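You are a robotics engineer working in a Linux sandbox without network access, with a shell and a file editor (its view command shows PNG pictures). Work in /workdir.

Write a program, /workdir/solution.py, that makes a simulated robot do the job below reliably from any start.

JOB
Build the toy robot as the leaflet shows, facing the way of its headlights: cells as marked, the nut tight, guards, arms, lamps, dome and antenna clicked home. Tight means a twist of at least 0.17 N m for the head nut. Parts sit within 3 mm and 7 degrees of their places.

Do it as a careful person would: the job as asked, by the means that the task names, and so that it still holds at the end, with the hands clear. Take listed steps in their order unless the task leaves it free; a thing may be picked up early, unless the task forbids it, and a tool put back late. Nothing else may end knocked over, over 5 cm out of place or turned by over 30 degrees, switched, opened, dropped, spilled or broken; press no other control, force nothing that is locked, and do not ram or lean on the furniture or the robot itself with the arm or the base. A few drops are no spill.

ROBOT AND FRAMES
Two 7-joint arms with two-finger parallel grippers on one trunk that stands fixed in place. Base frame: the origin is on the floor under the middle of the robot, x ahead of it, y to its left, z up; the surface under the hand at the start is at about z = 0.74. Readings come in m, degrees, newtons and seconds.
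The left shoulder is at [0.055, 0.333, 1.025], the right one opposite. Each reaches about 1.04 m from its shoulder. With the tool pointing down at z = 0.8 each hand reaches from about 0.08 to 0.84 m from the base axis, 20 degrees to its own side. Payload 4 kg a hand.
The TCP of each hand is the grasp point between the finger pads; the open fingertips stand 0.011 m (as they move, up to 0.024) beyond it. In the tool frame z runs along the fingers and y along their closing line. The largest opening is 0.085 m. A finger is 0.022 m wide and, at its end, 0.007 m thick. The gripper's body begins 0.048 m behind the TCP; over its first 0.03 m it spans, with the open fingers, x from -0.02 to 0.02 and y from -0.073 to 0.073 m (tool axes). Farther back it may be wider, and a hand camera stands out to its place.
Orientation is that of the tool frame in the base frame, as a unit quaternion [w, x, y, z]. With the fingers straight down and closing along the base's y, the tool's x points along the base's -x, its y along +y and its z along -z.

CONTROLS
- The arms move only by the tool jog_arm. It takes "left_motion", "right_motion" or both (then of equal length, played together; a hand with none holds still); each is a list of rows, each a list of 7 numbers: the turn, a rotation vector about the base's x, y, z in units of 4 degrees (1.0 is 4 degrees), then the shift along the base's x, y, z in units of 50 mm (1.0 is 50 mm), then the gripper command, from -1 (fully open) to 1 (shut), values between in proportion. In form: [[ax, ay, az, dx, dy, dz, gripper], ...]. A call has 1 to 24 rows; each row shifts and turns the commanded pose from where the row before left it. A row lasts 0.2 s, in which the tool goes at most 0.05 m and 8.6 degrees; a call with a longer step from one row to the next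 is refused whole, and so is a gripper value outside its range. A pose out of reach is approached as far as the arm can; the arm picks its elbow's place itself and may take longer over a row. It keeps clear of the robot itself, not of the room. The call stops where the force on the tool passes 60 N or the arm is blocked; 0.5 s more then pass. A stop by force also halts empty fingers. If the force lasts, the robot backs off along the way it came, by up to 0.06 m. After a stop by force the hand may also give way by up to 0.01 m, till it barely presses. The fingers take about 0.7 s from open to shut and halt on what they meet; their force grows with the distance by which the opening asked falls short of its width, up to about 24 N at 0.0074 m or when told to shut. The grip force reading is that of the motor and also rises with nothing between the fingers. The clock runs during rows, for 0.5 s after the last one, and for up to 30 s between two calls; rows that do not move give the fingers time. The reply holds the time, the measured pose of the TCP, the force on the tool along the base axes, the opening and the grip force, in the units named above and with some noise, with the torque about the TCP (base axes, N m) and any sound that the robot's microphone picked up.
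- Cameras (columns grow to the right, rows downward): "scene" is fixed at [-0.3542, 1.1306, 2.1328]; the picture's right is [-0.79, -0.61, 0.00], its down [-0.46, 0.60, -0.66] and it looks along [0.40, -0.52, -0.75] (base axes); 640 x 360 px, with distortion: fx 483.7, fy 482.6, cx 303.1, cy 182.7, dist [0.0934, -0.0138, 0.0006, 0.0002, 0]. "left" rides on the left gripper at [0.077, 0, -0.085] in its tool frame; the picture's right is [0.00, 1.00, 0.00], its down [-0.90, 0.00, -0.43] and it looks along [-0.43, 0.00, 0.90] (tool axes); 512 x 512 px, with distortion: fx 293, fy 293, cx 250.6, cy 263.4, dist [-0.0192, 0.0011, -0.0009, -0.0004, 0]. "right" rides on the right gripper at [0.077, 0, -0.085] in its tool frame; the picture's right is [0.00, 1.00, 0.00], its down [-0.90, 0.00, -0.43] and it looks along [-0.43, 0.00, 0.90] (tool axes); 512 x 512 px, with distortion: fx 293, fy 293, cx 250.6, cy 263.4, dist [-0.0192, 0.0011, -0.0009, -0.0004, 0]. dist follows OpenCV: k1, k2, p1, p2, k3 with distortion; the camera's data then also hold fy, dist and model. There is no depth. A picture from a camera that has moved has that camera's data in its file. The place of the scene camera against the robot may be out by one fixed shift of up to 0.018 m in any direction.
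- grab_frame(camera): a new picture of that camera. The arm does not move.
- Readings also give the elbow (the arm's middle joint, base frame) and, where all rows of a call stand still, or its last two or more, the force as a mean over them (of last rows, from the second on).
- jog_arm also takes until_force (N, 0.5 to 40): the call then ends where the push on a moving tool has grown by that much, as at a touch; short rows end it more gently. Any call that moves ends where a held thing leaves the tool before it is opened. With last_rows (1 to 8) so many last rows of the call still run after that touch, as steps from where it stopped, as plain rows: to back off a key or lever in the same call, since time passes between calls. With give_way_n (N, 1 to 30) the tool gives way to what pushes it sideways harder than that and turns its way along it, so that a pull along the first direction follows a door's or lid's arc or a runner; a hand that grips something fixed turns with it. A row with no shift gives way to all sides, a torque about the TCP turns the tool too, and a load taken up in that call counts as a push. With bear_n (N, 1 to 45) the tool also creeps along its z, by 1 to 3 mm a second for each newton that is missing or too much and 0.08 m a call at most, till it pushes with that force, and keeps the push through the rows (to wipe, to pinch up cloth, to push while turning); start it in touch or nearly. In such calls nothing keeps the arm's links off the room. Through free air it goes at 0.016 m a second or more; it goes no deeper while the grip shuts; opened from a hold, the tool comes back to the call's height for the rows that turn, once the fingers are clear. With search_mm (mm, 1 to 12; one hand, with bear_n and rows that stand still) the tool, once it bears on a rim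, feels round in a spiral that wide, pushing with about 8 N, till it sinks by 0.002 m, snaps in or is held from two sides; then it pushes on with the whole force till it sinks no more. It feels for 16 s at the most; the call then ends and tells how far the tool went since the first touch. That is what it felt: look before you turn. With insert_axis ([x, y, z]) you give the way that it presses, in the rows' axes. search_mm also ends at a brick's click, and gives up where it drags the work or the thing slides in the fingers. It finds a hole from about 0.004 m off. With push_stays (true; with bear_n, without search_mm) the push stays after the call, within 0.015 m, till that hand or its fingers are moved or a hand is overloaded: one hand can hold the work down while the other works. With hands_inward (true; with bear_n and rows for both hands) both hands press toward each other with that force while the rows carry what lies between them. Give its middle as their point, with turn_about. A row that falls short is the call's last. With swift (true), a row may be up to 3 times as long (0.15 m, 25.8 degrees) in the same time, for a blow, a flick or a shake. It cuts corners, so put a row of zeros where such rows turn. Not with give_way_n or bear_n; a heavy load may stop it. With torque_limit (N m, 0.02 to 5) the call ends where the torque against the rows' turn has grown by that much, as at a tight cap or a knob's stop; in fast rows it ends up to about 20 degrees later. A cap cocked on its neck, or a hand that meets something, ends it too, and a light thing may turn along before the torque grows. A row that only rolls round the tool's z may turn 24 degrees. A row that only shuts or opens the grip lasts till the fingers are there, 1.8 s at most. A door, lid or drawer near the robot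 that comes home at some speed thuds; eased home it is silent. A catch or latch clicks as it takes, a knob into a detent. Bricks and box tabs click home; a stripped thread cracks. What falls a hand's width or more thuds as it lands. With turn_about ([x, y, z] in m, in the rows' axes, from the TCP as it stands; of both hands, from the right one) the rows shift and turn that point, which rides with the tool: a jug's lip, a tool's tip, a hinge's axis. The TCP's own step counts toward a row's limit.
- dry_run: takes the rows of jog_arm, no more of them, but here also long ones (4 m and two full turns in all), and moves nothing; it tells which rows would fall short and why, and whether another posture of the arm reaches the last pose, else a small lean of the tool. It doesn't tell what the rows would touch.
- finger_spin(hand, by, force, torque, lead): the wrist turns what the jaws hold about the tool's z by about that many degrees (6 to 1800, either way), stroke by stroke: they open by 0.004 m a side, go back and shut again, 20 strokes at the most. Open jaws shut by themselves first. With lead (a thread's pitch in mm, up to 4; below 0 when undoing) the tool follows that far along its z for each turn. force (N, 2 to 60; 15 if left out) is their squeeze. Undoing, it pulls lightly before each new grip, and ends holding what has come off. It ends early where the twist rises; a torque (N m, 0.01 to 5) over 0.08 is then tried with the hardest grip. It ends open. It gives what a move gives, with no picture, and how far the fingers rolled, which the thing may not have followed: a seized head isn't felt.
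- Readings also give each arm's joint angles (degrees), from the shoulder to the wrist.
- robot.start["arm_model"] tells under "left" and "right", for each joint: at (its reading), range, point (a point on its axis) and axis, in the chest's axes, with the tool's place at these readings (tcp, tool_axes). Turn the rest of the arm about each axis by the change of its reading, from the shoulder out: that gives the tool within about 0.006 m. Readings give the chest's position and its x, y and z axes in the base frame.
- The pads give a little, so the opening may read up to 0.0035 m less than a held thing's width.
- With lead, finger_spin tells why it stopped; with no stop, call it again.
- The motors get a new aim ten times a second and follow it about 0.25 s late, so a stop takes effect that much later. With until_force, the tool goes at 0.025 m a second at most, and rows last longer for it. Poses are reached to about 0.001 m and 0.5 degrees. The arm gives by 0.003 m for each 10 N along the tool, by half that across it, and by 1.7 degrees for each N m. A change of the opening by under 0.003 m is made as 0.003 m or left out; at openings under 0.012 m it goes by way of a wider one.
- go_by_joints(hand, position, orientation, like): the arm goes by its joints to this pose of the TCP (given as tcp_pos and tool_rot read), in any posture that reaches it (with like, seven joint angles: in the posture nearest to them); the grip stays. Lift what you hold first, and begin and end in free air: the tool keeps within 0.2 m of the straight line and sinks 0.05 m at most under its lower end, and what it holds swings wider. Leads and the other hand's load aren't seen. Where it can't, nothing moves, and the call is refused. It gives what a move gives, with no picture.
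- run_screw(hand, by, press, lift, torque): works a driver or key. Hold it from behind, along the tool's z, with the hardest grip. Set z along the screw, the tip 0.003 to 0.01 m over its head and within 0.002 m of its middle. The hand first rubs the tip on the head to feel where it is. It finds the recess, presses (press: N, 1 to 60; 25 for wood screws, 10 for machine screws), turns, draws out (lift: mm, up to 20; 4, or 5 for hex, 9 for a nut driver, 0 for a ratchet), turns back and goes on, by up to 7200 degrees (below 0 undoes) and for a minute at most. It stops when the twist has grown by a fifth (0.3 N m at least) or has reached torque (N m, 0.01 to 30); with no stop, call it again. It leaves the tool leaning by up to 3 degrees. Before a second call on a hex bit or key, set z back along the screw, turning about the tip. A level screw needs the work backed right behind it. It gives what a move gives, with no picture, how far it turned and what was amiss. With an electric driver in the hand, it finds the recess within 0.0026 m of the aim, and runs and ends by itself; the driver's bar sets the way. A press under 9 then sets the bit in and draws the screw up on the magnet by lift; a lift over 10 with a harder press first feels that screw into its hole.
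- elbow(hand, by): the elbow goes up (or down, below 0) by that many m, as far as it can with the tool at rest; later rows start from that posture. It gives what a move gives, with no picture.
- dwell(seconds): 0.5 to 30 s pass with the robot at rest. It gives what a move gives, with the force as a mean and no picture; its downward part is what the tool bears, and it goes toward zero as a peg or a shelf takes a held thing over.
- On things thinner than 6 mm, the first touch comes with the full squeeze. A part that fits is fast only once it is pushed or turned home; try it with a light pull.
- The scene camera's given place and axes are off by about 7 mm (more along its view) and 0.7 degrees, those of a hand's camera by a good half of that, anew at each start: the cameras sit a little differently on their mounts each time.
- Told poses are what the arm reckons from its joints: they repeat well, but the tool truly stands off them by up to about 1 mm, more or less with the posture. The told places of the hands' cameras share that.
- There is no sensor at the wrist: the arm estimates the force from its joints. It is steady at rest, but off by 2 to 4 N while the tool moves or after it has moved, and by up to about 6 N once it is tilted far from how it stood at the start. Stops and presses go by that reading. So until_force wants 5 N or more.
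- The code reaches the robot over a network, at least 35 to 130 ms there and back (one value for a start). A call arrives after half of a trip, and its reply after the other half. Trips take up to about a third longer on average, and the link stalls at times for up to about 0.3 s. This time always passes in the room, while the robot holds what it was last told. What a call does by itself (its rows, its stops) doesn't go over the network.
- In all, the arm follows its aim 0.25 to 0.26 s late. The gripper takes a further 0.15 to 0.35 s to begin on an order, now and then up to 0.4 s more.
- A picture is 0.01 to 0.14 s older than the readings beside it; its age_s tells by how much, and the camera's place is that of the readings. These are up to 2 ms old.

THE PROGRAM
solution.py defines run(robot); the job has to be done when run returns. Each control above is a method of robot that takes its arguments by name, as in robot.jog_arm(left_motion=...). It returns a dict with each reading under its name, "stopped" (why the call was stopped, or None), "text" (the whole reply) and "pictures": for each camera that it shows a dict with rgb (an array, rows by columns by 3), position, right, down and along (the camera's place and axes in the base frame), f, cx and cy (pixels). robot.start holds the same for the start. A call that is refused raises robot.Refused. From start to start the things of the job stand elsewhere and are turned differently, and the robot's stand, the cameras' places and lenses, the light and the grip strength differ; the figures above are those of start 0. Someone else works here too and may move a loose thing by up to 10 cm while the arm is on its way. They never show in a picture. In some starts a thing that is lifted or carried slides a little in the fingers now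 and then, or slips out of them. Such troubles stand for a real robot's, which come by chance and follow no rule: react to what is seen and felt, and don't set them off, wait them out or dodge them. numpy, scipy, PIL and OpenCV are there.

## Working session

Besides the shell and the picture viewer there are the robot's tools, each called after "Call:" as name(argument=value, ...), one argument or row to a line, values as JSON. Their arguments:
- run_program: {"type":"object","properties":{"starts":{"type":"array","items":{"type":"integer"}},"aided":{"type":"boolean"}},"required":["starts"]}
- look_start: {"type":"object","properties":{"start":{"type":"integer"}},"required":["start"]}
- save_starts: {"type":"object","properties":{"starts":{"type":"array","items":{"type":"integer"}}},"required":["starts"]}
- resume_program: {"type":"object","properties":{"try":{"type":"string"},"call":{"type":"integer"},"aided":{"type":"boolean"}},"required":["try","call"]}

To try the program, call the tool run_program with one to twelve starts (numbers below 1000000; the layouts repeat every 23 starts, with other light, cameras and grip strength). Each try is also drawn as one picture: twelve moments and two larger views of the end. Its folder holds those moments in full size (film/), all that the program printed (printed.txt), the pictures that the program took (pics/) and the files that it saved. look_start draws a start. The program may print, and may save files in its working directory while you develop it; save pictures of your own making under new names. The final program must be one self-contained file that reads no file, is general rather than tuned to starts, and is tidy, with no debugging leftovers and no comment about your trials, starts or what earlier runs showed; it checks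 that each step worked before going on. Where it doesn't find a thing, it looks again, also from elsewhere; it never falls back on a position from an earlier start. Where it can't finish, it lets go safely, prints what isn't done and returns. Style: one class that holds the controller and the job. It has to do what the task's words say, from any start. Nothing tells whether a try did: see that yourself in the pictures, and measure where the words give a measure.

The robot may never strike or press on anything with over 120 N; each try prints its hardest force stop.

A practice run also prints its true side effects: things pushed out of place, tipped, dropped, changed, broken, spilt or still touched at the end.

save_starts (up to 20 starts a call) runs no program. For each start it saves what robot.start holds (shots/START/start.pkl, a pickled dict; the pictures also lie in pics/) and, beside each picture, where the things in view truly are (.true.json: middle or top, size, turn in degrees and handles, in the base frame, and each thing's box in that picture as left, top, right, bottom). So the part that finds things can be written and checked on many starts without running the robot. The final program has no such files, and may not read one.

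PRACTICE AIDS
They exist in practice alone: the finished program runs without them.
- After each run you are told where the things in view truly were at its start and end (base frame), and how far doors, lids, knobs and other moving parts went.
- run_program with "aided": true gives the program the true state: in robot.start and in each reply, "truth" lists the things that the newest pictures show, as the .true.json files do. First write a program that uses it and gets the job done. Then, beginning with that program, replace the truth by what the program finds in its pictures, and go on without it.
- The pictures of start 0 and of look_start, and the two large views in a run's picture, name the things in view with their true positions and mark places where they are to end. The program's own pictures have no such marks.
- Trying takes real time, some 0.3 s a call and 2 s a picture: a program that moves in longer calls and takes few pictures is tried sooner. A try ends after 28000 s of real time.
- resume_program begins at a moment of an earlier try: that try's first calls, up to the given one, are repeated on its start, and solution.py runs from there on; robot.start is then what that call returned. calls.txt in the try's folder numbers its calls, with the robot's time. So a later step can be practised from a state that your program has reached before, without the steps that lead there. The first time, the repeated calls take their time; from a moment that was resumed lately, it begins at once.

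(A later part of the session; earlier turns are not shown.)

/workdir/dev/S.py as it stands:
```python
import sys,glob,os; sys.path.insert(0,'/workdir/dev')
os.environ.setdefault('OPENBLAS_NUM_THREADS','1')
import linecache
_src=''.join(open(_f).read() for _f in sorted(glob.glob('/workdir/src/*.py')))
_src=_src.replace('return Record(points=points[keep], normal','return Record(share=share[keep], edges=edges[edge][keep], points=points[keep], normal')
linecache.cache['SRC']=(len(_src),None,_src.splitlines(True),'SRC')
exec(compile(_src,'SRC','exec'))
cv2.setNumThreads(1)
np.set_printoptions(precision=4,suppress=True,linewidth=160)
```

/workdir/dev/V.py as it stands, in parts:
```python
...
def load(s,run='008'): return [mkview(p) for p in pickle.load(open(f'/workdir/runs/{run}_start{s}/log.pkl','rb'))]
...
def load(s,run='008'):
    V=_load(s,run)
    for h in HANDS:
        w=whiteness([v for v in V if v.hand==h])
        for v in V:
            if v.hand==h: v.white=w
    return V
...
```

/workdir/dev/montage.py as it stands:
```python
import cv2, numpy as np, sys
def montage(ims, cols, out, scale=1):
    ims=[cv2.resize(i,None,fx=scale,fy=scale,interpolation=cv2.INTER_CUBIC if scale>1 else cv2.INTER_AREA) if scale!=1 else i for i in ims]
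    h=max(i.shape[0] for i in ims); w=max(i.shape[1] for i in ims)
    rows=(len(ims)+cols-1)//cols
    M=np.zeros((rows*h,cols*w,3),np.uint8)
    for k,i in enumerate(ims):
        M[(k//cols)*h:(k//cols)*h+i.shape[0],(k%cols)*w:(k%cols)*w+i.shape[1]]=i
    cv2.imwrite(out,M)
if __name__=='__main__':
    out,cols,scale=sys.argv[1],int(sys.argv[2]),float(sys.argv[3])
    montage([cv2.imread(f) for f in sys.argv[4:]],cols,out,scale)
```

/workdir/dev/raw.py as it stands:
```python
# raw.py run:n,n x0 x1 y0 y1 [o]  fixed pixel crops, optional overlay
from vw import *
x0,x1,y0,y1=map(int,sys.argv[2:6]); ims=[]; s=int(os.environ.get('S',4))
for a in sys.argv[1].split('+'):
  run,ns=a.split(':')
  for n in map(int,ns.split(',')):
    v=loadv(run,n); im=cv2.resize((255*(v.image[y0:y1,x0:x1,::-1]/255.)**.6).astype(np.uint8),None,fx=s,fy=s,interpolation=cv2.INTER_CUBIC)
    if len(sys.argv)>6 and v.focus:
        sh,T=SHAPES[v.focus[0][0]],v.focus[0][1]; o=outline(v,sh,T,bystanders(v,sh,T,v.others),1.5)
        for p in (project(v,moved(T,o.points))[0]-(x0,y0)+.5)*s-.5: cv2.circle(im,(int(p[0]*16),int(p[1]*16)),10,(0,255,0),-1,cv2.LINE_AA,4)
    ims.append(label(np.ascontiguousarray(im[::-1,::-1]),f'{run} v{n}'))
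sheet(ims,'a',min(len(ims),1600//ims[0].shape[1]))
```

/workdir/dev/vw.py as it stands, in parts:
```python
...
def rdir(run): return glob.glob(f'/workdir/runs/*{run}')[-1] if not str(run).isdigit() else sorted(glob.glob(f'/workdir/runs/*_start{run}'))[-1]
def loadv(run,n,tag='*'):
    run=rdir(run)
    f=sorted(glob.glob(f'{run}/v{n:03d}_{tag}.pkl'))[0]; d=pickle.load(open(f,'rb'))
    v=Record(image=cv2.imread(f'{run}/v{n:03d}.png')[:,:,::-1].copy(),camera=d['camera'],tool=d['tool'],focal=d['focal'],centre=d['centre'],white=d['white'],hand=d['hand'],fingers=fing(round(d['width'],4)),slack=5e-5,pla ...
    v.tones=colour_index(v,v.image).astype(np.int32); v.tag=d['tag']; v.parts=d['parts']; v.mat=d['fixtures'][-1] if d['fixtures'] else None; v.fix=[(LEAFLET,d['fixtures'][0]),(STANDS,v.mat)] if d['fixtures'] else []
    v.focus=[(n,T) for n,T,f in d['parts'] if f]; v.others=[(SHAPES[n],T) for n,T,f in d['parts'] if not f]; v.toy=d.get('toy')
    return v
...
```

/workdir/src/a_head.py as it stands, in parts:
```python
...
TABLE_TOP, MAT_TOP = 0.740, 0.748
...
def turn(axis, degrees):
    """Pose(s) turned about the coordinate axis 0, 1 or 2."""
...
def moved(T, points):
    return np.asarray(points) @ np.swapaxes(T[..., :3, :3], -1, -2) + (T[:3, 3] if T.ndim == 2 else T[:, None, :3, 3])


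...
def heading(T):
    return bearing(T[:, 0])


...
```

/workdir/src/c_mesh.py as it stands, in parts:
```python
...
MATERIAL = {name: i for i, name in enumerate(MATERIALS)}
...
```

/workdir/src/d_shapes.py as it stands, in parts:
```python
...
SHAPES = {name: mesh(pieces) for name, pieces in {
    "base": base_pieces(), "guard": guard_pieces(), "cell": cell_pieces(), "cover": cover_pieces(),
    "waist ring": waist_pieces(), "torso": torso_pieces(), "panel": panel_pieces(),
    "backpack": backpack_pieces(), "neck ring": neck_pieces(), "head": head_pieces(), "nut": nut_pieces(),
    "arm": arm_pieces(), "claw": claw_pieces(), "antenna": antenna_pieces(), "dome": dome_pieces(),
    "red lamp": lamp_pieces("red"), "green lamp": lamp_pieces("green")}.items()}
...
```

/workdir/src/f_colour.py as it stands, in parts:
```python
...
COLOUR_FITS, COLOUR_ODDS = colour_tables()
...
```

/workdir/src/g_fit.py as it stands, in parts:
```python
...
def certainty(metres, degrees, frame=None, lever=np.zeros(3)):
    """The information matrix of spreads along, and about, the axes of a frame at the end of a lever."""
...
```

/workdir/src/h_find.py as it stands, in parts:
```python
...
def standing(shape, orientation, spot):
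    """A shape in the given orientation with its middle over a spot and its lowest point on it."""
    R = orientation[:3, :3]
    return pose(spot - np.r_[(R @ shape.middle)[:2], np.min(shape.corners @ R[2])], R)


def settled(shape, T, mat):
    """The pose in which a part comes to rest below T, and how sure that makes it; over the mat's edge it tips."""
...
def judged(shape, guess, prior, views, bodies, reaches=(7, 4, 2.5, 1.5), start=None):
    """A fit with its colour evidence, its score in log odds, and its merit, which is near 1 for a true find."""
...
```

View /workdir/view/a.png

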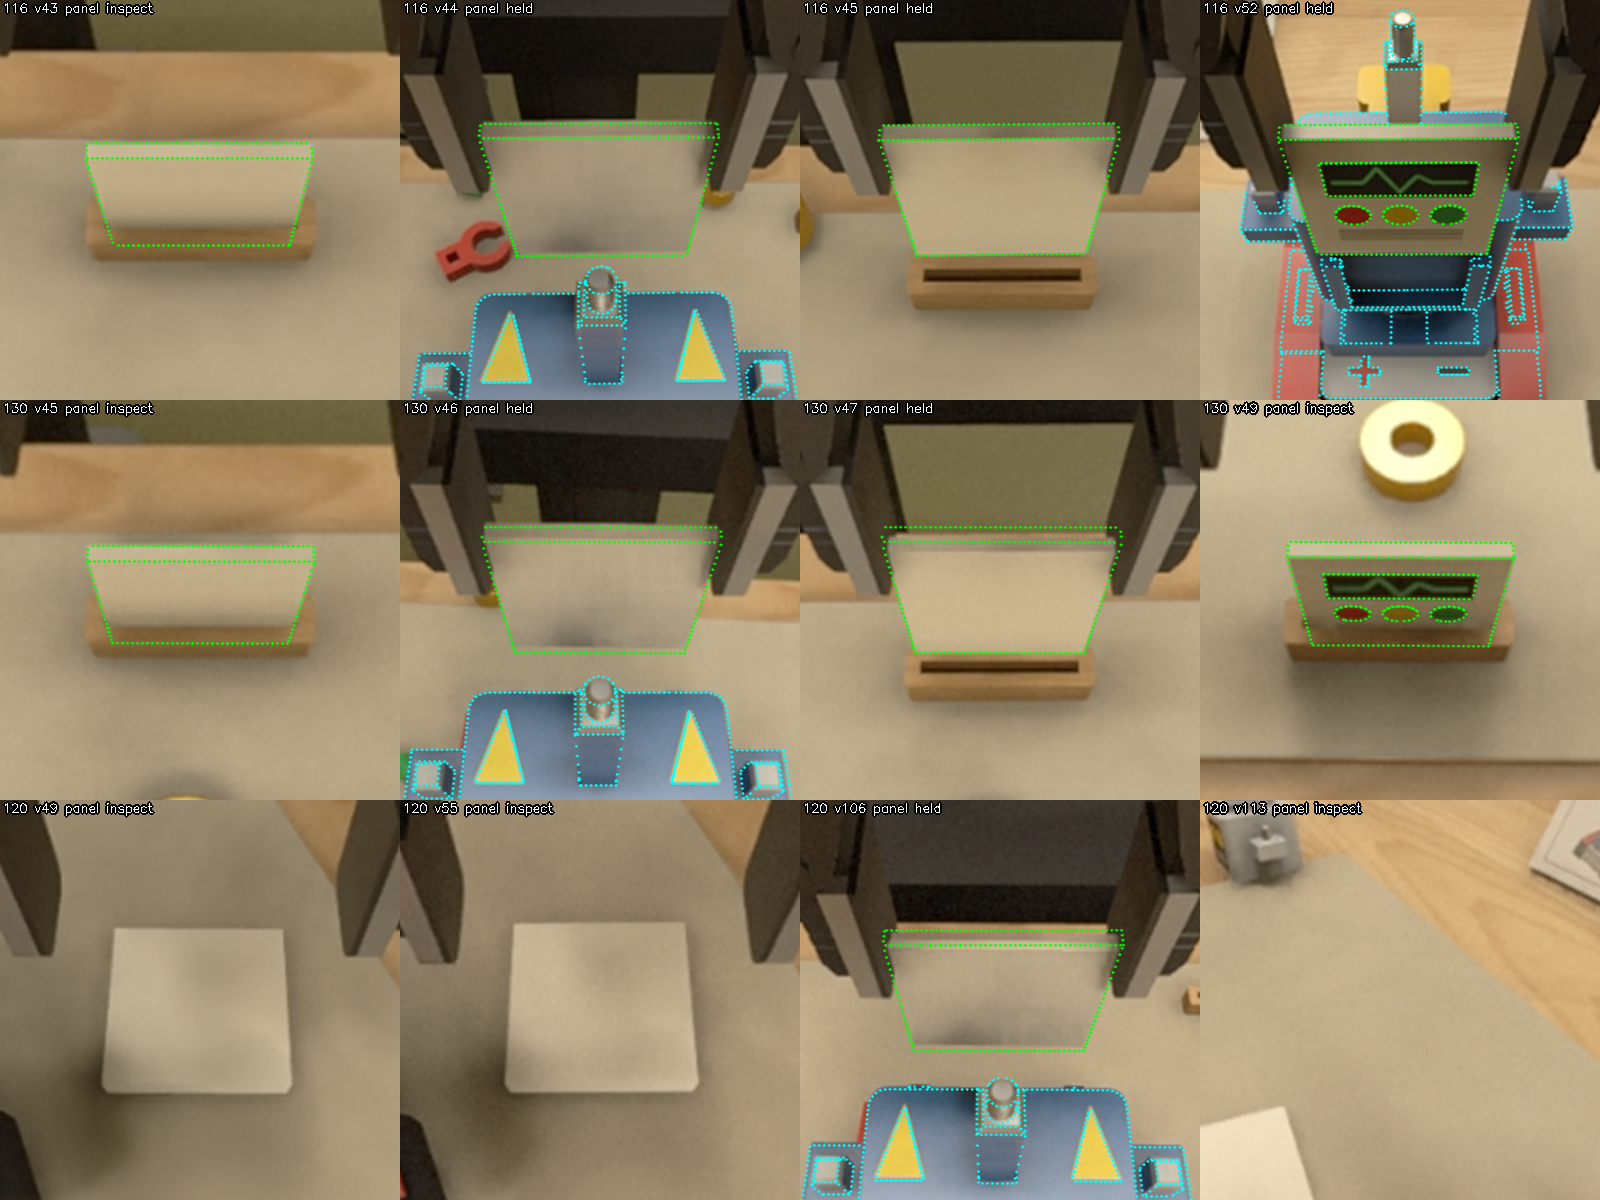

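```bash
cd /workdir/dev; cat ../src/g_fit.py | sed -n 1,120p; sed -n 1,96p ../src/f_colour.py | cut -c1-170 | grep -v '^ *([0-9-]' 
```

```text
# ---------------------------------------------------------------- fitting shapes to edges

PLAY = np.array([1, 1, 1, 2, 2, 2])  # a camera's shift (m) and turn (rad) for each metre of its slack


def bystanders(view, shape, T, bodies):
    """Those of the bodies, and the fingers, that may hide a shape or lie right behind it."""
    eye = view.camera[:3, 3]
    centre = moved(T, shape.centre) - eye
    spread = lambda radius, to: np.degrees(np.arcsin(min(1.0, radius / np.linalg.norm(to))))
    near = []
    for other, place in list(bodies) + [(view.fingers, view.tool)]:
        to = moved(place, other.centre) - eye
        if other is not shape or place is not T:
            if angle(centre, to) < spread(shape.radius, centre) + spread(other.radius, to):
                near.append((other, place))
    return near


def edge_places(view, edge, pixels, reach):
    """Where the picture has an edge across from each outline point, and how far to trust it."""
    steps = np.arange(-reach - 2.5, reach + 2.6, 0.5)
    along = edge.normal[:, ::-1] * (1, -1)
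    grid = pixels[:, None] + steps[:, None] * edge.normal[:, None]
    profile = sum(cv2.remap(view.image, (grid + k * along[:, None]).astype(np.float32), None, cv2.INTER_CUBIC,
                            borderMode=cv2.BORDER_REPLICATE).astype(np.float32) for k in (-1, 0, 1)) / 3
    slope = np.linalg.norm(profile[:, 6:-2] - profile[:, 2:-6], axis=2) / 2
    low, here, high = slope[:, :-2], slope[:, 1:-1], slope[:, 2:]
    first, second = (colour_index(view, side) for side in (profile[:, :-10], profile[:, 10:]))
    a, b = edge.materials[:, :1], edge.materials[:, 1:]
    suits = COLOUR_FITS[first, a] * COLOUR_FITS[second, b]
    suits = suits * np.where(a == b, 0.5, 1 - 0.8 * np.maximum(COLOUR_FITS[first, b] * (b > 0), COLOUR_FITS[second, a] * (a > 0)))
    merit = (here >= low) & (here >= high)
    merit = merit * here ** 2 / (here ** 2 + 36) * (0.05 + suits)
    rows = np.arange(len(pixels))
    best = rows, np.argmax(merit * here ** 0.25 * np.exp(-0.5 * (steps[5:-5] / reach) ** 2), axis=1)
    shifts = steps[5:-5][best[1]] + 0.25 * (low - high)[best] / np.minimum((low - 2 * here + high)[best], -1e-6)
    return pixels + np.clip(shifts, -reach - 1, reach + 1)[:, None] * edge.normal, np.minimum(1.0, 2.5 * merit[best])


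def sighting(view, shape, T, bodies, reach):
    """The outline of a shape in a view, matched to the picture's edges."""
    size = view.focal[0] * shape.radius / np.linalg.norm(moved(T, shape.centre) - view.camera[:3, 3])
    edge = outline(view, shape, T, bystanders(view, shape, T, bodies), np.clip(size / 25, 1.2, 3.5))
    if edge is not None:
        edge.found, edge.trust = edge_places(view, edge, project(view, moved(T, edge.points))[0], reach)
    return edge


def misses(view, edge, T):
    """By how many pixels the picture's edges lie off an outline, and how that changes with the pose of the shape,
    with the play of the camera, and with a swelling of the shape."""
    world = moved(T, edge.points)
    pixels, depth = project(view, world)
    slope = np.c_[edge.normal * view.focal, -np.sum(edge.normal * (pixels - view.centre), axis=1)]
    slope = slope / depth[:, None] @ view.camera[:3, :3].T
    camera = np.c_[slope, np.cross(world - view.camera[:3, 3], slope)] * view.slack * PLAY
    swelling = 0.2 * np.diff(np.int8(edge.materials == 0), axis=1)
    miss = np.sum((edge.found - pixels) * edge.normal, axis=1) - swelling[:, 0] * view.play[6]
    return miss, np.c_[slope, np.cross(world - T[:3, 3], slope), camera, swelling]


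def evidence(view, edge, T, reach):
    """Normal equations for nudging T, and the change of the view's play that goes with a nudge."""
    miss, J = misses(view, edge, T)
    weight = edge.trust * np.where(edge.plain, 1.0, 0.4) / (1 + (miss / (0.2 + 0.3 * reach)) ** 2) ** 2
    weight = weight / (0.4 ** 2 * (1 + weight.sum() / 120))
    H, b = J.T @ (J * weight[:, None]), J.T @ (weight * miss)
    coupled = np.linalg.solve(H[6:, 6:] + np.eye(7), np.c_[H[6:, :6], b[6:] - view.play])
    return H[:6, :6] - H[:6, 6:] @ coupled[:, :6], b[:6] - H[:6, 6:] @ coupled[:, 6], coupled


def support(view, edge, T):
    """The log odds that the picture shows an outline; how many of its points show, and how many should."""
    miss = misses(view, edge, T)[0]
    crease = edge.materials[:, 0] == edge.materials[:, 1]
    faint = np.where(crease | ~edge.plain, 0.6, 0.2)
    odds = np.log(faint + (1 - faint) * edge.trust * 5 * np.exp(-0.5 * (miss / 0.6) ** 2))
    weight = np.where(crease, 0.3, 1.0)
    return (odds.sum() * edge.spacing / 2.5 - view.play @ view.play / 2,
            weight @ (np.minimum(1, 2 * edge.trust) * (np.abs(miss) < 1.2)), weight.sum())


def certainty(metres, degrees, frame=None, lever=np.zeros(3)):
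    """The information matrix of spreads along, and about, the axes of a frame at the end of a lever."""
    spread = np.r_[np.broadcast_to(metres, 3), np.radians(np.broadcast_to(degrees, 3))]
    carried = np.eye(6)
    carried[:3, 3:] = np.cross(np.eye(3), lever).T
    carried = carried if frame is None else np.kron(np.eye(2), frame[:3, :3].T) @ carried
    return carried.T @ np.diag(spread ** -2.0) @ carried


def fit(shape, guess, prior, views, bodies, reaches=(5, 3, 2, 1.5), start=None):
    """The pose near the guess that suits the views, with their support and the share of its outline that they match.
    It comes with copies of the views whose cameras have taken up their slack."""
    T, views = guess if start is None else start, [Record(**vars(view)) for view in views]
    for reach in reaches:
        edges = [(view, edge) for view in views if (edge := sighting(view, shape, T, bodies, reach)) is not None]
        for _ in range(3):
            terms = [evidence(view, edge, T, reach) for view, edge in edges]
            H = prior + sum(term[0] for term in terms)
            step = np.linalg.solve(H, prior @ offset(guess, T) + sum(term[1] for term in terms))
            T = nudged(T, step)
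            for (view, _), (_, _, coupled) in zip(edges, terms):
                change = coupled @ np.r_[-step, 1]
                view.play, view.camera = view.play + change, nudged(view.camera, -change[:6] * view.slack * PLAY)
    odds, shown, seen = sum((np.array(support(view, edge, T)) for view, edge in edges), np.zeros(3))
    return Record(T=T, information=H, views=views, support=odds, seen=seen, match=shown / max(seen, 1))


def calibrate(views, landmarks, reaches):
    """Corrects the views and the landmarks: for each hand, its camera's mount and the bias of its readings."""
    hands = {hand: 12 * i for i, hand in enumerate(HANDS)}
    first = 12 * len(HANDS)
    prior = linalg.block_diag(*[certainty(4 * MM, 0.6), certainty(0.6 * MM, 1e-3)] * len(HANDS), *[m.prior for m in landmarks])
    guesses = [mark.T for mark in landmarks]
    mounts = {view.hand: inverse(view.tool) @ view.camera for view in views}
    biases = {view.hand: nudged(np.eye(4), offset(view.tool, view.told)) for view in views}


# ---------------------------------------------------------------- colours

# Each material's shades against the mat: share; mean brightness, blueness, redness; their spread (Cholesky).
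SHADES = {
    "mat": [(100, -0.2, -0.3, 0, 18, 0.2, 2, -0.3, 0, 1.8)],
    "wood": [(100, 0.7, -17, 14, 19, 0.7, 2.6, -1.4, -1, 2.5)],
    "blue": [(4, -115, 48, -11, 30, -3, 16, 3, -7, 6),
    "navy": [(10, -148, 48, -3, 23, 6, 17, -2, -3, 6),
    "red": [(3, -143, -4, 128, 23, -0.4, 4, 7.4, -5, 13),
    "green": [(4, -165, -75, -75, 25, -6, 14, -7, 15, 8),
    "orange": [(4, -115, -50, 78, 22, -3, 7, 0, -3, 6),
    "gold": [(3, -105, -75, 35, 24, -4, 9, -2, 2, 8),
    "grey": [(6, -108, -2, 2, 34, 2, 6.5, -1, -2.3, 3),
    "black": [(4, -200, -10, 10, 20, -3, 10, 1, -1, 8),
    "cream": [(8, -85, -13, 12, 38, 1, 8, -1, -1, 5),
    "steel": [(14, -130, -3, 4, 30, 4, 6, -2, -1.5, 3.3),
    "brass": [(7, -140, -56, 42, 21, -5, 8, -2, 0, 6),
    "glass": [(100, -4.3, -10, 0.1, 22, 1.5, 3.3, -1.2, -0.9, 2.1)],
    "hole": [(100, -200, -20, 15, 17, -7, 15, 0, 0, 35)],
}
TONE_LOW, TONE_STEP, TONE_COUNT = np.array([-230, -130, -120]), np.array([12, 2.5, 2.5]), (28, 100, 108)


def colour_tables():
    """For every tone and material: how well the two agree, and the log odds against the bare bench."""
    tone = TONE_LOW + TONE_STEP * (np.indices(TONE_COUNT).reshape(3, -1).T + 0.5)
    density = np.full((len(tone), len(MATERIALS)), 2e-8, np.float32)
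    for name, shades in SHADES.items():
        for share, *numbers in shades:
            spread = np.zeros((3, 3))
            spread[np.tril_indices(3)] = numbers[3:]
            far = np.sum(((tone - numbers[:3]) @ np.linalg.inv(spread).T) ** 2, axis=1)
            density[:, MATERIAL[name]] += share / 1400 / np.linalg.det(spread) * (1 + far / 8) ** -5.5
    fits = density / (density + 0.15 * density.max(1, keepdims=True) + 1e-7)
    fits[:, MATERIAL["other"]] = 1
    bench = 0.6 * density[:, [MATERIAL["mat"]]] + 0.4 * density[:, [MATERIAL["wood"]]]
    return fits, np.clip(np.log(density / (bench + 0.03 * density.max(1, keepdims=True) + 1e-7)), -3, 3)


COLOUR_FITS, COLOUR_ODDS = colour_tables()


def colour_index(view, colours):
    """Rows of the colour tables for colours from a view."""
    r, g, b = np.moveaxis(colours * (128 / view.white).astype(np.float32), -1, 0)
    total = r + g + b + 45
    tone = (100 * np.log(total / 429), 300 * (b - g) / total, 300 * (r - g) / total)
    return np.ravel_multi_index([((t - low) / step).astype(int) for t, low, step in zip(tone, TONE_LOW, TONE_STEP)],
                                TONE_COUNT, mode="clip")


def whiteness(views):
    """The colour of the mat in a camera's views."""
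    pixels = np.mgrid[4:508:6, 4:316:6].reshape(2, -1).T
    colours = []
    for view in views:
        x, y, _ = at_height(view, pixels, MAT_TOP).T
        colours.append(view.image[pixels[:, 1], pixels[:, 0]][(x > 0.2) & (x < 0.75) & (np.abs(y - 0.1) < 0.55)])
    colours = np.concatenate(colours) + 1.0
    tints = np.log(colours[:, ::2] / colours[:, 1:2])
    tint = np.array([0.145, -0.29])
    for width in (0.07, 0.05, 0.03, 0.03):
        weight = np.exp(-0.5 * np.sum(((tints - tint) / width) ** 2, axis=1)) * (colours[:, 1] > 60)
        tint = weight @ tints / weight.sum()
    return np.exp([tint[0], 0, tint[1]]) * (weight @ colours[:, 1] / weight.sum())
```

```bash
cd /workdir/dev; S=6 ./py raw.py 120:49,55 190 320 150 300
```

```text
(no output)
```

View /workdir/view/a.png

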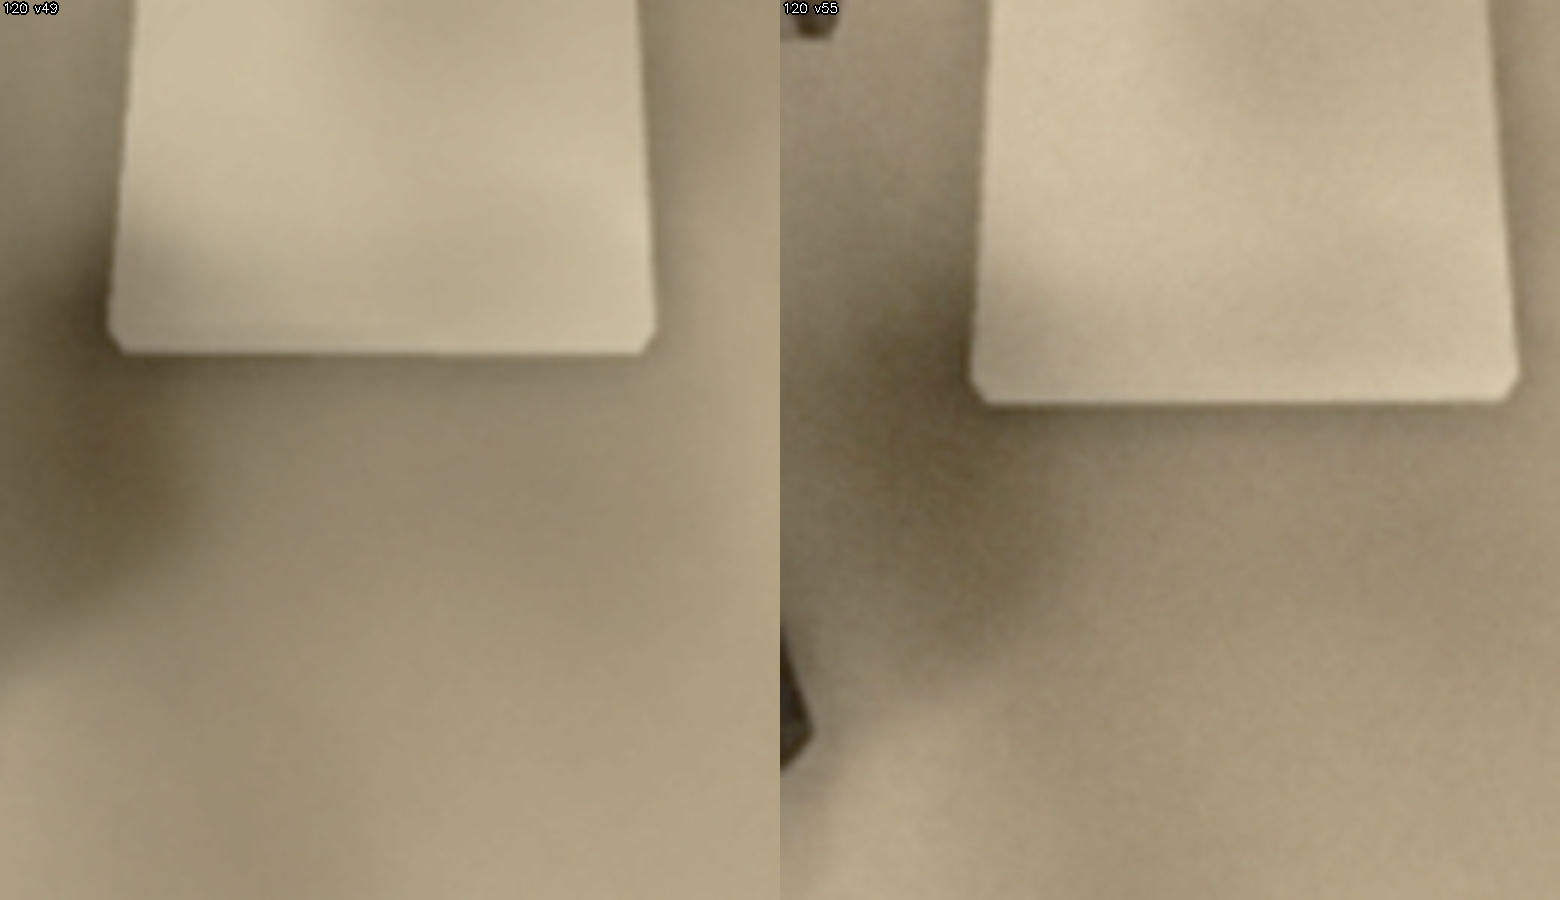

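```bash
cd /workdir/dev; cat V.py | head -20; cat > h12.py <<'E'
from vw import *
import V
cases=[(116,n) for n in (42,43,44,45,46,47,48,49,52)]+[(130,n) for n in (43,45,46,47,48)]+[(120,n) for n in (46,47,48,104,106,119)]
def run():
    out=[]
    for r,n in cases:
        v=loadv(r,n); name,T=v.focus[0]; others=v.fix+v.others
        f=judged(SHAPES[name],T,certainty(.002,2),[v],others)
        g=[judged(SHAPES[name],settled(SHAPES[name],standing(SHAPES[name],turn(2,y)@turn(1,90),np.r_[moved(T,SHAPES[name].middle)[:2]+d,MAT_TOP]),v.mat)[0],certainty((.01,.01,3e-4),(1,1,20)),[v],others+[(SHAPES[name],T.copy())]) for y,d in ((0,(.07,0)),(30,(0,.07)),(50,(0,-.07)))]
        out.append('%d:%d m=%.2f (%.2f %.2f) s=%.0f  neg %s'%(r,n,f.merit,f.match,f.share,f.score,' '.join('%.2f/%.0f'%(q.merit,q.score) for q in g)))
    for n in (49,55,65,75,81):
        v=loadv(120,n); T=loadv(120,48).focus[0][1]; f=judged(SHAPES['panel'],T,certainty(.003,3),[v],v.fix+v.others); out.append('120:%d m=%.2f (%.2f %.2f) s=%.0f'%(n,f.merit,f.match,f.share,f.score))
    return out
a=run()
COLOUR_FITS[:,MATERIAL['cream']]=np.maximum(COLOUR_FITS[:,MATERIAL['cream']],COLOUR_FITS[:,MATERIAL['mat']])
for x,y in zip(a,run()): print(x.split('  neg')[0].ljust(36),'|',y)
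E
./py h12.py
```

```text
from S import *
import pickle,geo,time,functools
from montage import montage
@functools.lru_cache(None)
def fing(w): return mesh(finger_pieces(w),20)
def mkview(p,cam=None):
    K=geo.camK(p); m=cv2.initUndistortRectifyMap(K,np.array(p['dist']),None,K,p['rgb'].shape[1::-1],cv2.CV_32FC1)
    im=cv2.remap(p['rgb'],*m,cv2.INTER_CUBIC,borderMode=cv2.BORDER_REPLICATE)
    h=p['hand']; c=pose(p['position'],Rotation.from_matrix(geo.camR(p)).as_matrix())
    return Record(image=im,camera=(c if cam is None else cam).copy(),focal=np.array([p['f'],p['fy']]),centre=np.array([p['cx'],p['cy']]),hand=h,tool=c@inverse(MOUNT),told=c@inverse(MOUNT),opening=p['widths'][h],fingers=fing(round(p['widths'][h],4)),name=p.get('name'),truth=p.get('truth'),white=np.ones(3),slack=0.0005,play=np.zeros(7))
def load(s,run='008'): return [mkview(p) for p in pickle.load(open(f'/workdir/runs/{run}_start{s}/log.pkl','rb'))]
def draw(view,bodies,c=None,half=None,size=330,others=[],gam=0.8):
    s0,T0=bodies[0]
    c=moved(T0,s0.centre) if c is None else np.array(c); half=half or s0.radius*1.15
    uv,d=project(view,c); r=half/max(d,.01)*293; s=size/(2*r)
    M=np.array([[-s,0,size/2+s*uv[0]],[0,-s,size/2+s*uv[1]]])
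    im=cv2.warpAffine((255*(np.clip(view.image,0,255)/255)**gam)[:,:,::-1].astype(np.uint8),M,(size,size),flags=cv2.INTER_CUBIC)
    for k,(sh,T) in enumerate(bodies):
        o=outline(view,sh,T,bystanders(view,sh,T,bodies+others),max(1,5/s))
        if o is None: continue
116:42 m=1.06 (0.94 0.93) s=251      | 116:42 m=1.07 (0.95 0.94) s=249  neg 0.44/-112 -0.24/-78 0.20/-51
116:43 m=0.65 (0.89 0.48) s=51       | 116:43 m=1.13 (0.96 0.99) s=194  neg -0.05/-199 -0.22/-134 -0.01/-104
116:44 m=0.26 (0.88 0.04) s=-246     | 116:44 m=1.01 (0.89 0.92) s=178  neg -0.08/0 0.02/-4 0.24/-6
116:45 m=0.48 (0.99 0.19) s=28       | 116:45 m=1.14 (0.97 1.00) s=241  neg -0.05/-222 -0.27/-140 -0.03/-122
116:46 m=0.64 (0.83 0.54) s=77       | 116:46 m=1.15 (0.99 0.99) s=239  neg -0.03/-191 -0.35/-136 -0.04/-111
116:47 m=0.71 (0.86 0.59) s=90       | 116:47 m=1.13 (0.99 0.97) s=211  neg 0.14/-155 -0.13/-106 0.09/-72
116:48 m=0.30 (0.91 0.05) s=-277     | 116:48 m=1.07 (0.92 0.97) s=199  neg -0.08/0 0.40/-2 0.63/-1
116:49 m=0.47 (0.96 0.20) s=29       | 116:49 m=1.15 (0.98 1.00) s=266  neg 0.15/-176 -0.18/-125 0.02/-96
116:52 m=1.08 (0.90 0.99) s=898      | 116:52 m=1.08 (0.90 0.99) s=910  neg -0.08/0 0.36/-45 0.41/-35
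130:43 m=0.72 (0.96 0.50) s=80       | 130:43 m=0.71 (0.97 0.48) s=73  neg 0.07/-88 0.21/-52 0.15/-127
130:45 m=0.52 (0.65 0.58) s=36       | 130:45 m=1.12 (0.95 1.00) s=197  neg 0.48/-116 -0.10/-111 -0.30/-119
130:46 m=0.28 (0.86 0.08) s=-212     | 130:46 m=1.06 (0.87 1.00) s=211  neg -0.08/0 0.17/-3 0.33/-9
130:47 m=0.41 (0.86 0.23) s=-6       | 130:47 m=1.05 (0.86 0.99) s=178  neg 0.44/-131 -0.15/-135 -0.27/-131
130:48 m=0.61 (0.83 0.51) s=56       | 130:48 m=0.60 (0.41 0.92) s=106  neg 0.46/-123 -0.18/-114 -0.34/-119
120:46 m=1.03 (0.96 0.88) s=227      | 120:46 m=1.14 (0.97 1.00) s=226  neg 0.39/-56 -0.03/-153 0.01/-75
120:47 m=0.95 (0.74 1.00) s=508      | 120:47 m=1.16 (0.99 1.00) s=526  neg 0.49/-20 -0.01/-132 -0.02/-109
120:48 m=1.15 (0.98 1.00) s=555      | 120:48 m=1.12 (0.95 1.00) s=552  neg 0.44/-29 -0.01/-157 -0.02/-83
120:104 m=0.57 (0.99 0.30) s=96      | 120:104 m=1.15 (0.99 1.00) s=257  neg 0.41/-52 -0.01/-96 0.40/-76
120:106 m=0.36 (0.87 0.17) s=-38     | 120:106 m=0.84 (0.75 0.86) s=108  neg -0.08/0 0.54/-2 0.46/-8
120:119 m=0.68 (0.99 0.42) s=165     | 120:119 m=1.16 (0.99 1.00) s=297  neg -0.05/-136 -0.03/-128 -0.05/-267
120:49 m=0.26 (0.82 0.10) s=-116     | 120:49 m=1.05 (0.86 0.99) s=173
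120:55 m=0.38 (0.91 0.15) s=-69      | 120:55 m=1.10 (0.93 1.00) s=195
120:65 m=0.49 (0.94 0.25) s=-36      | 120:65 m=1.12 (0.94 1.00) s=280
120:75 m=0.33 (0.90 0.09) s=-106     | 120:75 m=1.10 (0.93 0.99) s=182
120:81 m=0.21 (0.78 0.07) s=-129     | 120:81 m=1.03 (0.85 0.99) s=184
```

```bash
cd /workdir/dev; python lg.py 013_start116 head nut -v | cut -c1-200; cat > t4.py <<'E'
from vw import *
import sys
for run in sys.argv[1:]:
    last=None; print('#',run)
    for f in sorted(glob.glob(rdir(run)+'/v*.pkl')):
        d=pickle.load(open(f,'rb')); toy=d['toy']
        if 'head' in toy and 'check' in d['tag']:
            s=' '.join('%s %.1f'%(k,(heading(toy[k])-heading(toy['base'])+180)%360-180) for k in ('torso','head'))
            print(' ',d['tag'][:-6],s,end=';')
    print()
E
./py t4.py 116 119 120 122 125 130
```

```text
##### 013_start116
== head  #452 t=702 cpu=66 mb=262
 study head
 v59 inspect [0.3 -1.3 -0.2 | -0.2 0.2 0.1] m=1.05 lead 2.1 2.3 plain 
 take head left cost 0.2 lean 0/0 open 57 at [0.58 0.46 0.75] up 0->0 tip [0. 0. 5.]
 v60 inspect [-0.3 1.2 0.3 | -0.1 -0.0 -0.0] m=1.06 lead 0.0 2.3 plain 
 v61 held [0.1 0.0 -0.3 | 1.0 0.6 0.4] m=0.91 n=293
 v61 toy [0.1 0.7 -0.6 | -0.1 -0.2 0.0] m=1.03 
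 v62 held [-0.1 -0.0 0.1 | -0.0 -0.0 0.0] m=0.91 n=295
 v62 toy [-0.2 -0.0 -0.0 | -0.0 0.0 0.0] m=1.01 
 lowered to 0.5  F [-2.9 0.3 1.9]
 v63 toy [-0.2 0.2 -0.2 | 0.3 0.1 -0.0] m=1.02 
 v63 CHECK head home=True fast=False [-0.0 0.4 0.8 | -0.1 -0.2 0.0] m=1.06 lead 12.5 ev 8016
== nut  #492 t=768 cpu=72 mb=271
 take nut right cost 1.3 lean 0/0 open 36 at [0.35 0.12 0.75] up 0->0 tip [0. 0. 8.]
 v64 inspect [0.7 0.2 -0.6 | 0.6 0.4 0.0] m=1.14 lead 2.2 2.6 plain 
 v65 held [0.2 0.1 -0.8 | 0.1 0.8 0.4] m=1.00 n=205
 v65 toy [-0.0 -0.3 0.5 | 0.0 0.1 0.0] m=0.95 parent [-0.0 -0.1 -0.5 | -0.0 0.2 0.0] m=0.82
 v66 held [0.3 -0.0 -0.4 | -0.1 0.3 0.3] m=1.03 n=201
 v66 toy [0.1 0.1 0.2 | -0.0 -0.0 -0.1] m=0.93 parent [-0.0 -0.0 -0.1 | 0.0 0.1 -0.0] m=0.81
 #526 t=817 {uf: 6} row 3 (right hand): touch F=[0.2 0.9 1.3] z=995.3 w=24.7 | 
 lowered to 6.6  F [0.3 0.6 1.2]
 #528 t=824 {bear_n: 5, torque_limit: 0.15} F=[1.5 2.8 4.3] z=994.7 w=24.7 | 
 #529 t=882 finger_spin {hand: right, by: 720, lead: 1.0, torque: 0.25, force: 20} F=[1.4 0.2 1.3] z=991.8 w=37.9 | fingers rolled: 720.0 strokes: 5
 #530 t=940 finger_spin {hand: right, by: 720, lead: 1.0, torque: 0.25, force: 20} F=[-0.3 0.9 -0.9] z=989.6 w=37.7 | fingers rolled: 720.0 strokes: 5
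 #531 t=1012 finger_spin {hand: right, by: 720, lead: 1.0, torque: 0.25, force: 20} the twist at the wrist rose to the torque asked for F=[-0.6 -0.1 0.1] z=988.2 w=37.2 | fingers rolled: 631
 v67 toy [-0.5 0.6 0.2 | -0.0 0.1 -2.3] m=0.83 parent [-0.1 -0.4 -0.2 | -0.3 -0.1 -2.1] m=0.61
 v67 CHECK nut home=True fast=True [0.4 -0.2 0.3 | 0.3 -0.6 0.0] m=1.00 lead 8.0 ev 1186
# 116
  head torso 0.2 head 0.0;  nut torso 0.2 head -2.0;  left arm torso 0.1 head -2.0;  left arm torso 0.0 head -2.0;  right arm torso -0.2 head -2.0;  right arm torso -0.3 head -2.0;  left claw torso -0.3 head -2.0;
# 119
  head torso -0.3 head 0.3;  nut torso -0.3 head 0.1;  left arm torso 0.1 head 0.1;  left arm torso -0.3 head 0.1;  right arm torso -0.7 head 0.1;  right arm torso -0.6 head 0.1;  left claw torso -0.6 head 0.1;  right claw torso -0.6 head 0.1;  green lamp torso -0.6 head -0.3;  red lamp torso -0.6 head 0.4;  red lamp torso -0.6 head 0.0;  dome torso -0.6 head -0.4;  antenna torso -0.6 head -0.4;
# 120
  head torso 0.1 head -0.2;  nut torso 0.1 head -0.3;  left arm torso -0.2 head -0.3;  left arm torso 0.1 head -0.3;  right arm torso 0.1 head -0.3;  right arm torso 0.2 head -0.3;  left claw torso 0.2 head -0.3;
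# 122
  head torso -0.1 head -0.2;  nut torso -0.1 head -2.0;  left arm torso 0.6 head -2.0;  left arm torso 0.1 head -2.0;  right arm torso -0.4 head -2.0;  right arm torso -0.9 head -2.0;  left claw torso -0.9 head -2.0;  right claw torso -0.9 head -2.0;  green lamp torso -0.9 head -4.9;  red lamp torso -0.9 head -5.6;  dome torso -0.9 head -5.1;  antenna torso -0.9 head -5.1;
# 125
  head torso -0.2 head -0.2;  nut torso -0.2 head 0.2;  left arm torso -0.1 head 0.2;  left arm torso -0.4 head 0.2;  right arm torso -0.3 head 0.2;  right arm torso -0.3 head 0.2;  left claw torso -0.3 head 0.2;  right claw torso -0.3 head 0.2;  right claw torso -0.3 head 0.2;  green lamp torso -0.3 head -0.1;  red lamp torso -0.3 head -0.8;  dome torso -0.3 head -0.0;  antenna torso -0.3 head -0.0;  panel torso -0.0 head -0.0;  left claw torso -0.0 head -0.0;  right claw torso -0.0 head -0.0;
# 130
  head torso -0.5 head 0.1;  nut torso -0.5 head -0.4;  left arm torso -1.1 head -0.4;  left arm torso -0.8 head -0.4;  right arm torso -1.1 head -0.4;  right arm torso -0.6 head -0.4;  left claw torso -0.6 head -0.4;  right claw torso -0.6 head -0.4;  green lamp torso -0.6 head -0.0;  green lamp torso -0.6 head -0.2;  red lamp torso -0.6 head -0.5;  dome torso -0.6 head -0.9;  antenna torso -0.6 head -0.9;
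```

```bash
cd /workdir/dev; grep -h "finger_spin" ../runs/013_start{116,122,119,130}/log.txt | cut -c1-420 | grep -v "720.0 strokes: 5"; ls ../runs/013_start116 | grep -v "^v\|^state"; ./py vw.py size=400 116:65,67 122:$(ls ../runs/013_start122/v*_check.pkl | python -c "
import sys,pickle
for f in sys.stdin.read().split():
    if pickle.load(open(f,'rb'))['tag'].startswith('nut'): print(int(f.split('/v')[-1][:3]))
")
```

```text
      #531 t=1012 finger_spin {'hand': 'right', 'by': 720, 'lead': 1.0, 'torque': 0.25, 'force': 20} the twist at the wrist rose to the torque asked for F=[-0.6 -0.1  0.1] z=988.2 w=37.2 | fingers rolled: 631.0 strokes: 6 stopped: the twist at the wrist rose to the torque asked for
      #588 t=1198 finger_spin {'hand': 'left', 'by': 720, 'lead': 1.0, 'torque': 0.25, 'force': 20} the twist at the wrist rose to the torque asked for F=[-0.2  0.9 -1. ] z=988.9 w=37.3 | fingers rolled: 2.0 strokes: 2 stopped: the twist at the wrist rose to the torque asked for
      #504 t=959 finger_spin {'hand': 'right', 'by': 720, 'lead': 1.0, 'torque': 0.25, 'force': 20} the twist at the wrist rose to the torque asked for F=[0.2 0.1 0.3] z=992.2 w=36.3 | fingers rolled: 682.0 strokes: 6 stopped: the twist at the wrist rose to the torque asked for
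      #514 t=991 finger_spin {'hand': 'left', 'by': 720, 'lead': 1.0, 'torque': 0.25, 'force': 20} the twist at the wrist rose to the torque asked for F=[-1.2 -2.  -1.1] z=994.1 w=37.2 | fingers rolled: 571.0 strokes: 5 stopped: the twist at the wrist rose to the torque asked for
calls.txt
film
film.png
log.txt
pics
printed.txt
solution.py
```

```bash
cd /workdir/dev; for f in ../runs/01[0-3]_start*/log.txt; do t=$(grep "take nut" $f | tail -1 | sed 's/.*cost/cost/; s/ open.*tip/ tip/'); z=$(grep "finger_spin" $f | tail -1 | sed 's/.* z=/z=/; s/ w=.*rolled:/ rolled/; s/ stro.*//'); z0=$(grep "torque_limit" $f | tail -1 | sed 's/.* z=/z0=/; s/ w=.*//'); p=$(grep -B1 "CHECK nut" $f | grep toy | tail -1 | sed 's/.*toy//'); [ -n "$z" ] && echo $(echo $f | cut -d/ -f3) $t $z0 $z $p; done | cut -c1-200
```

```text
010_start32 cost 1.7 lean 1/0 open 35 at [0.36 0.44 0.75] z0=997.1 z=991.7 rolled 661.0 [-0.1 0.1 0.5 | -0.0 0.0 -0.0] m=0.73 parent [0.0 0.2 -0.4 | 0.1 -0.1 0.0] m=0.71
010_start48 cost 1.1 lean 1/1 open 35 at [0.66 0.43 0.75] z0=995.9 z=989.6 rolled 18.0 [0.5 -0.7 -0.3 | -0.0 -0.0 -0.3] m=0.62 parent [0.1 -0.0 0.3 | -0.0 0.0 -0.8] m=0.63
010_start53 cost 1.1 lean 0/0 open 35 at [0.44 0.07 0.75] z0=997.0 z=990.5 rolled 662.0 [-0.5 -0.0 0.1 | 0.0 0.1 -0.1] m=0.68 parent [-0.1 0.2 0.0 | 0.1 -0.0 -0.3] m=0.59
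010_start57 cost 1.1 lean 0/0 open 35 at [0.37 0.01 0.75] z0=996.0 z=990.2 rolled 657.0 [-1.6 0.3 0.1 | -0.0 0.1 -0.8] m=0.74 parent [-0.1 0.2 -0.3 | 0.1 0.0 -0.5] m=0.77
011_start80 cost 1.3 lean 1/0 tip [0. 0. 8.] z0=995.8 z=993.2 rolled 682.0 [0.4 0.4 -0.6 | -0.1 -0.0 -0.7] m=0.58 parent [0.1 0.1 0.1 | 0.2 -0.1 0.1] m=0.60
011_start81 cost 1.3 lean 1/0 tip [0. 0. 8.] z0=995.1 z=992.5 rolled 2.0 [-0.9 0.1 -0.0 | -0.0 0.1 -0.4] m=0.66 parent [0.2 -0.1 -0.3 | -0.1 -0.2 -0.2] m=0.71
012_start113 cost 1.3 lean 0/0 tip [0. 0. 8.] z0=995.4 z=990.0 rolled 691.0 [-0.2 0.2 -0.1 | 0.0 0.1 -0.4] m=0.98 parent [0.1 -0.0 -0.1 | -0.1 -0.1 -0.2] m=0.86
012_start98 cost 1.5 lean 1/0 tip [0. 0. 8.] z0=994.7 z=992.2 rolled 536.0 [-1.7 0.0 0.1 | 0.0 0.1 -0.2] m=0.89 parent [-0.2 0.0 -0.0 | 0.1 0.4 -0.3] m=0.69
013_start116 cost 1.3 lean 0/0 tip [0. 0. 8.] z0=994.7 z=988.2 rolled 631.0 [-0.5 0.6 0.2 | -0.0 0.1 -2.3] m=0.83 parent [-0.1 -0.4 -0.2 | -0.3 -0.1 -2.1] m=0.61
013_start119 cost 1.3 lean 1/0 tip [0. 0. 8.] z0=996.8 z=992.2 rolled 682.0 [-0.5 -0.3 0.2 | 0.1 -0.2 -0.0] m=0.94
013_start120 cost 1.3 lean 0/0 tip [0. 0. 8.] z0=994.4 z=991.5 rolled 536.0 [-0.3 -0.3 -0.3 | 0.1 -0.3 -1.4] m=0.90 parent [-0.0 -0.1 -0.0 | -0.0 -0.1 -0.3] m=0.68
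013_start122 cost 1.3 lean 0/0 tip [0. 0. 8.] z0=994.5 z=988.9 rolled 2.0 [-0.9 -0.0 -0.3 | 0.2 0.0 -0.0] m=0.82 parent [-0.1 -0.1 -0.2 | 0.0 0.1 -2.1] m=0.46
013_start125 cost 1.3 lean 1/0 tip [0. 0. 8.] z0=995.8 z=991.9 rolled 682.0 [-0.4 -0.7 -0.4 | 0.1 0.0 0.2] m=0.90 parent [0.3 -0.2 -0.2 | -0.0 -0.1 0.5] m=0.83
013_start130 cost 1.5 lean 13/0 tip [0. 0. 8.] z0=996.1 z=994.1 rolled 571.0 [-1.8 0.4 -0.2 | 0.0 0.2 -0.2] m=0.97 parent [-0.2 0.2 -0.1 | 0.4 0.3 -0.2] m=0.79
```

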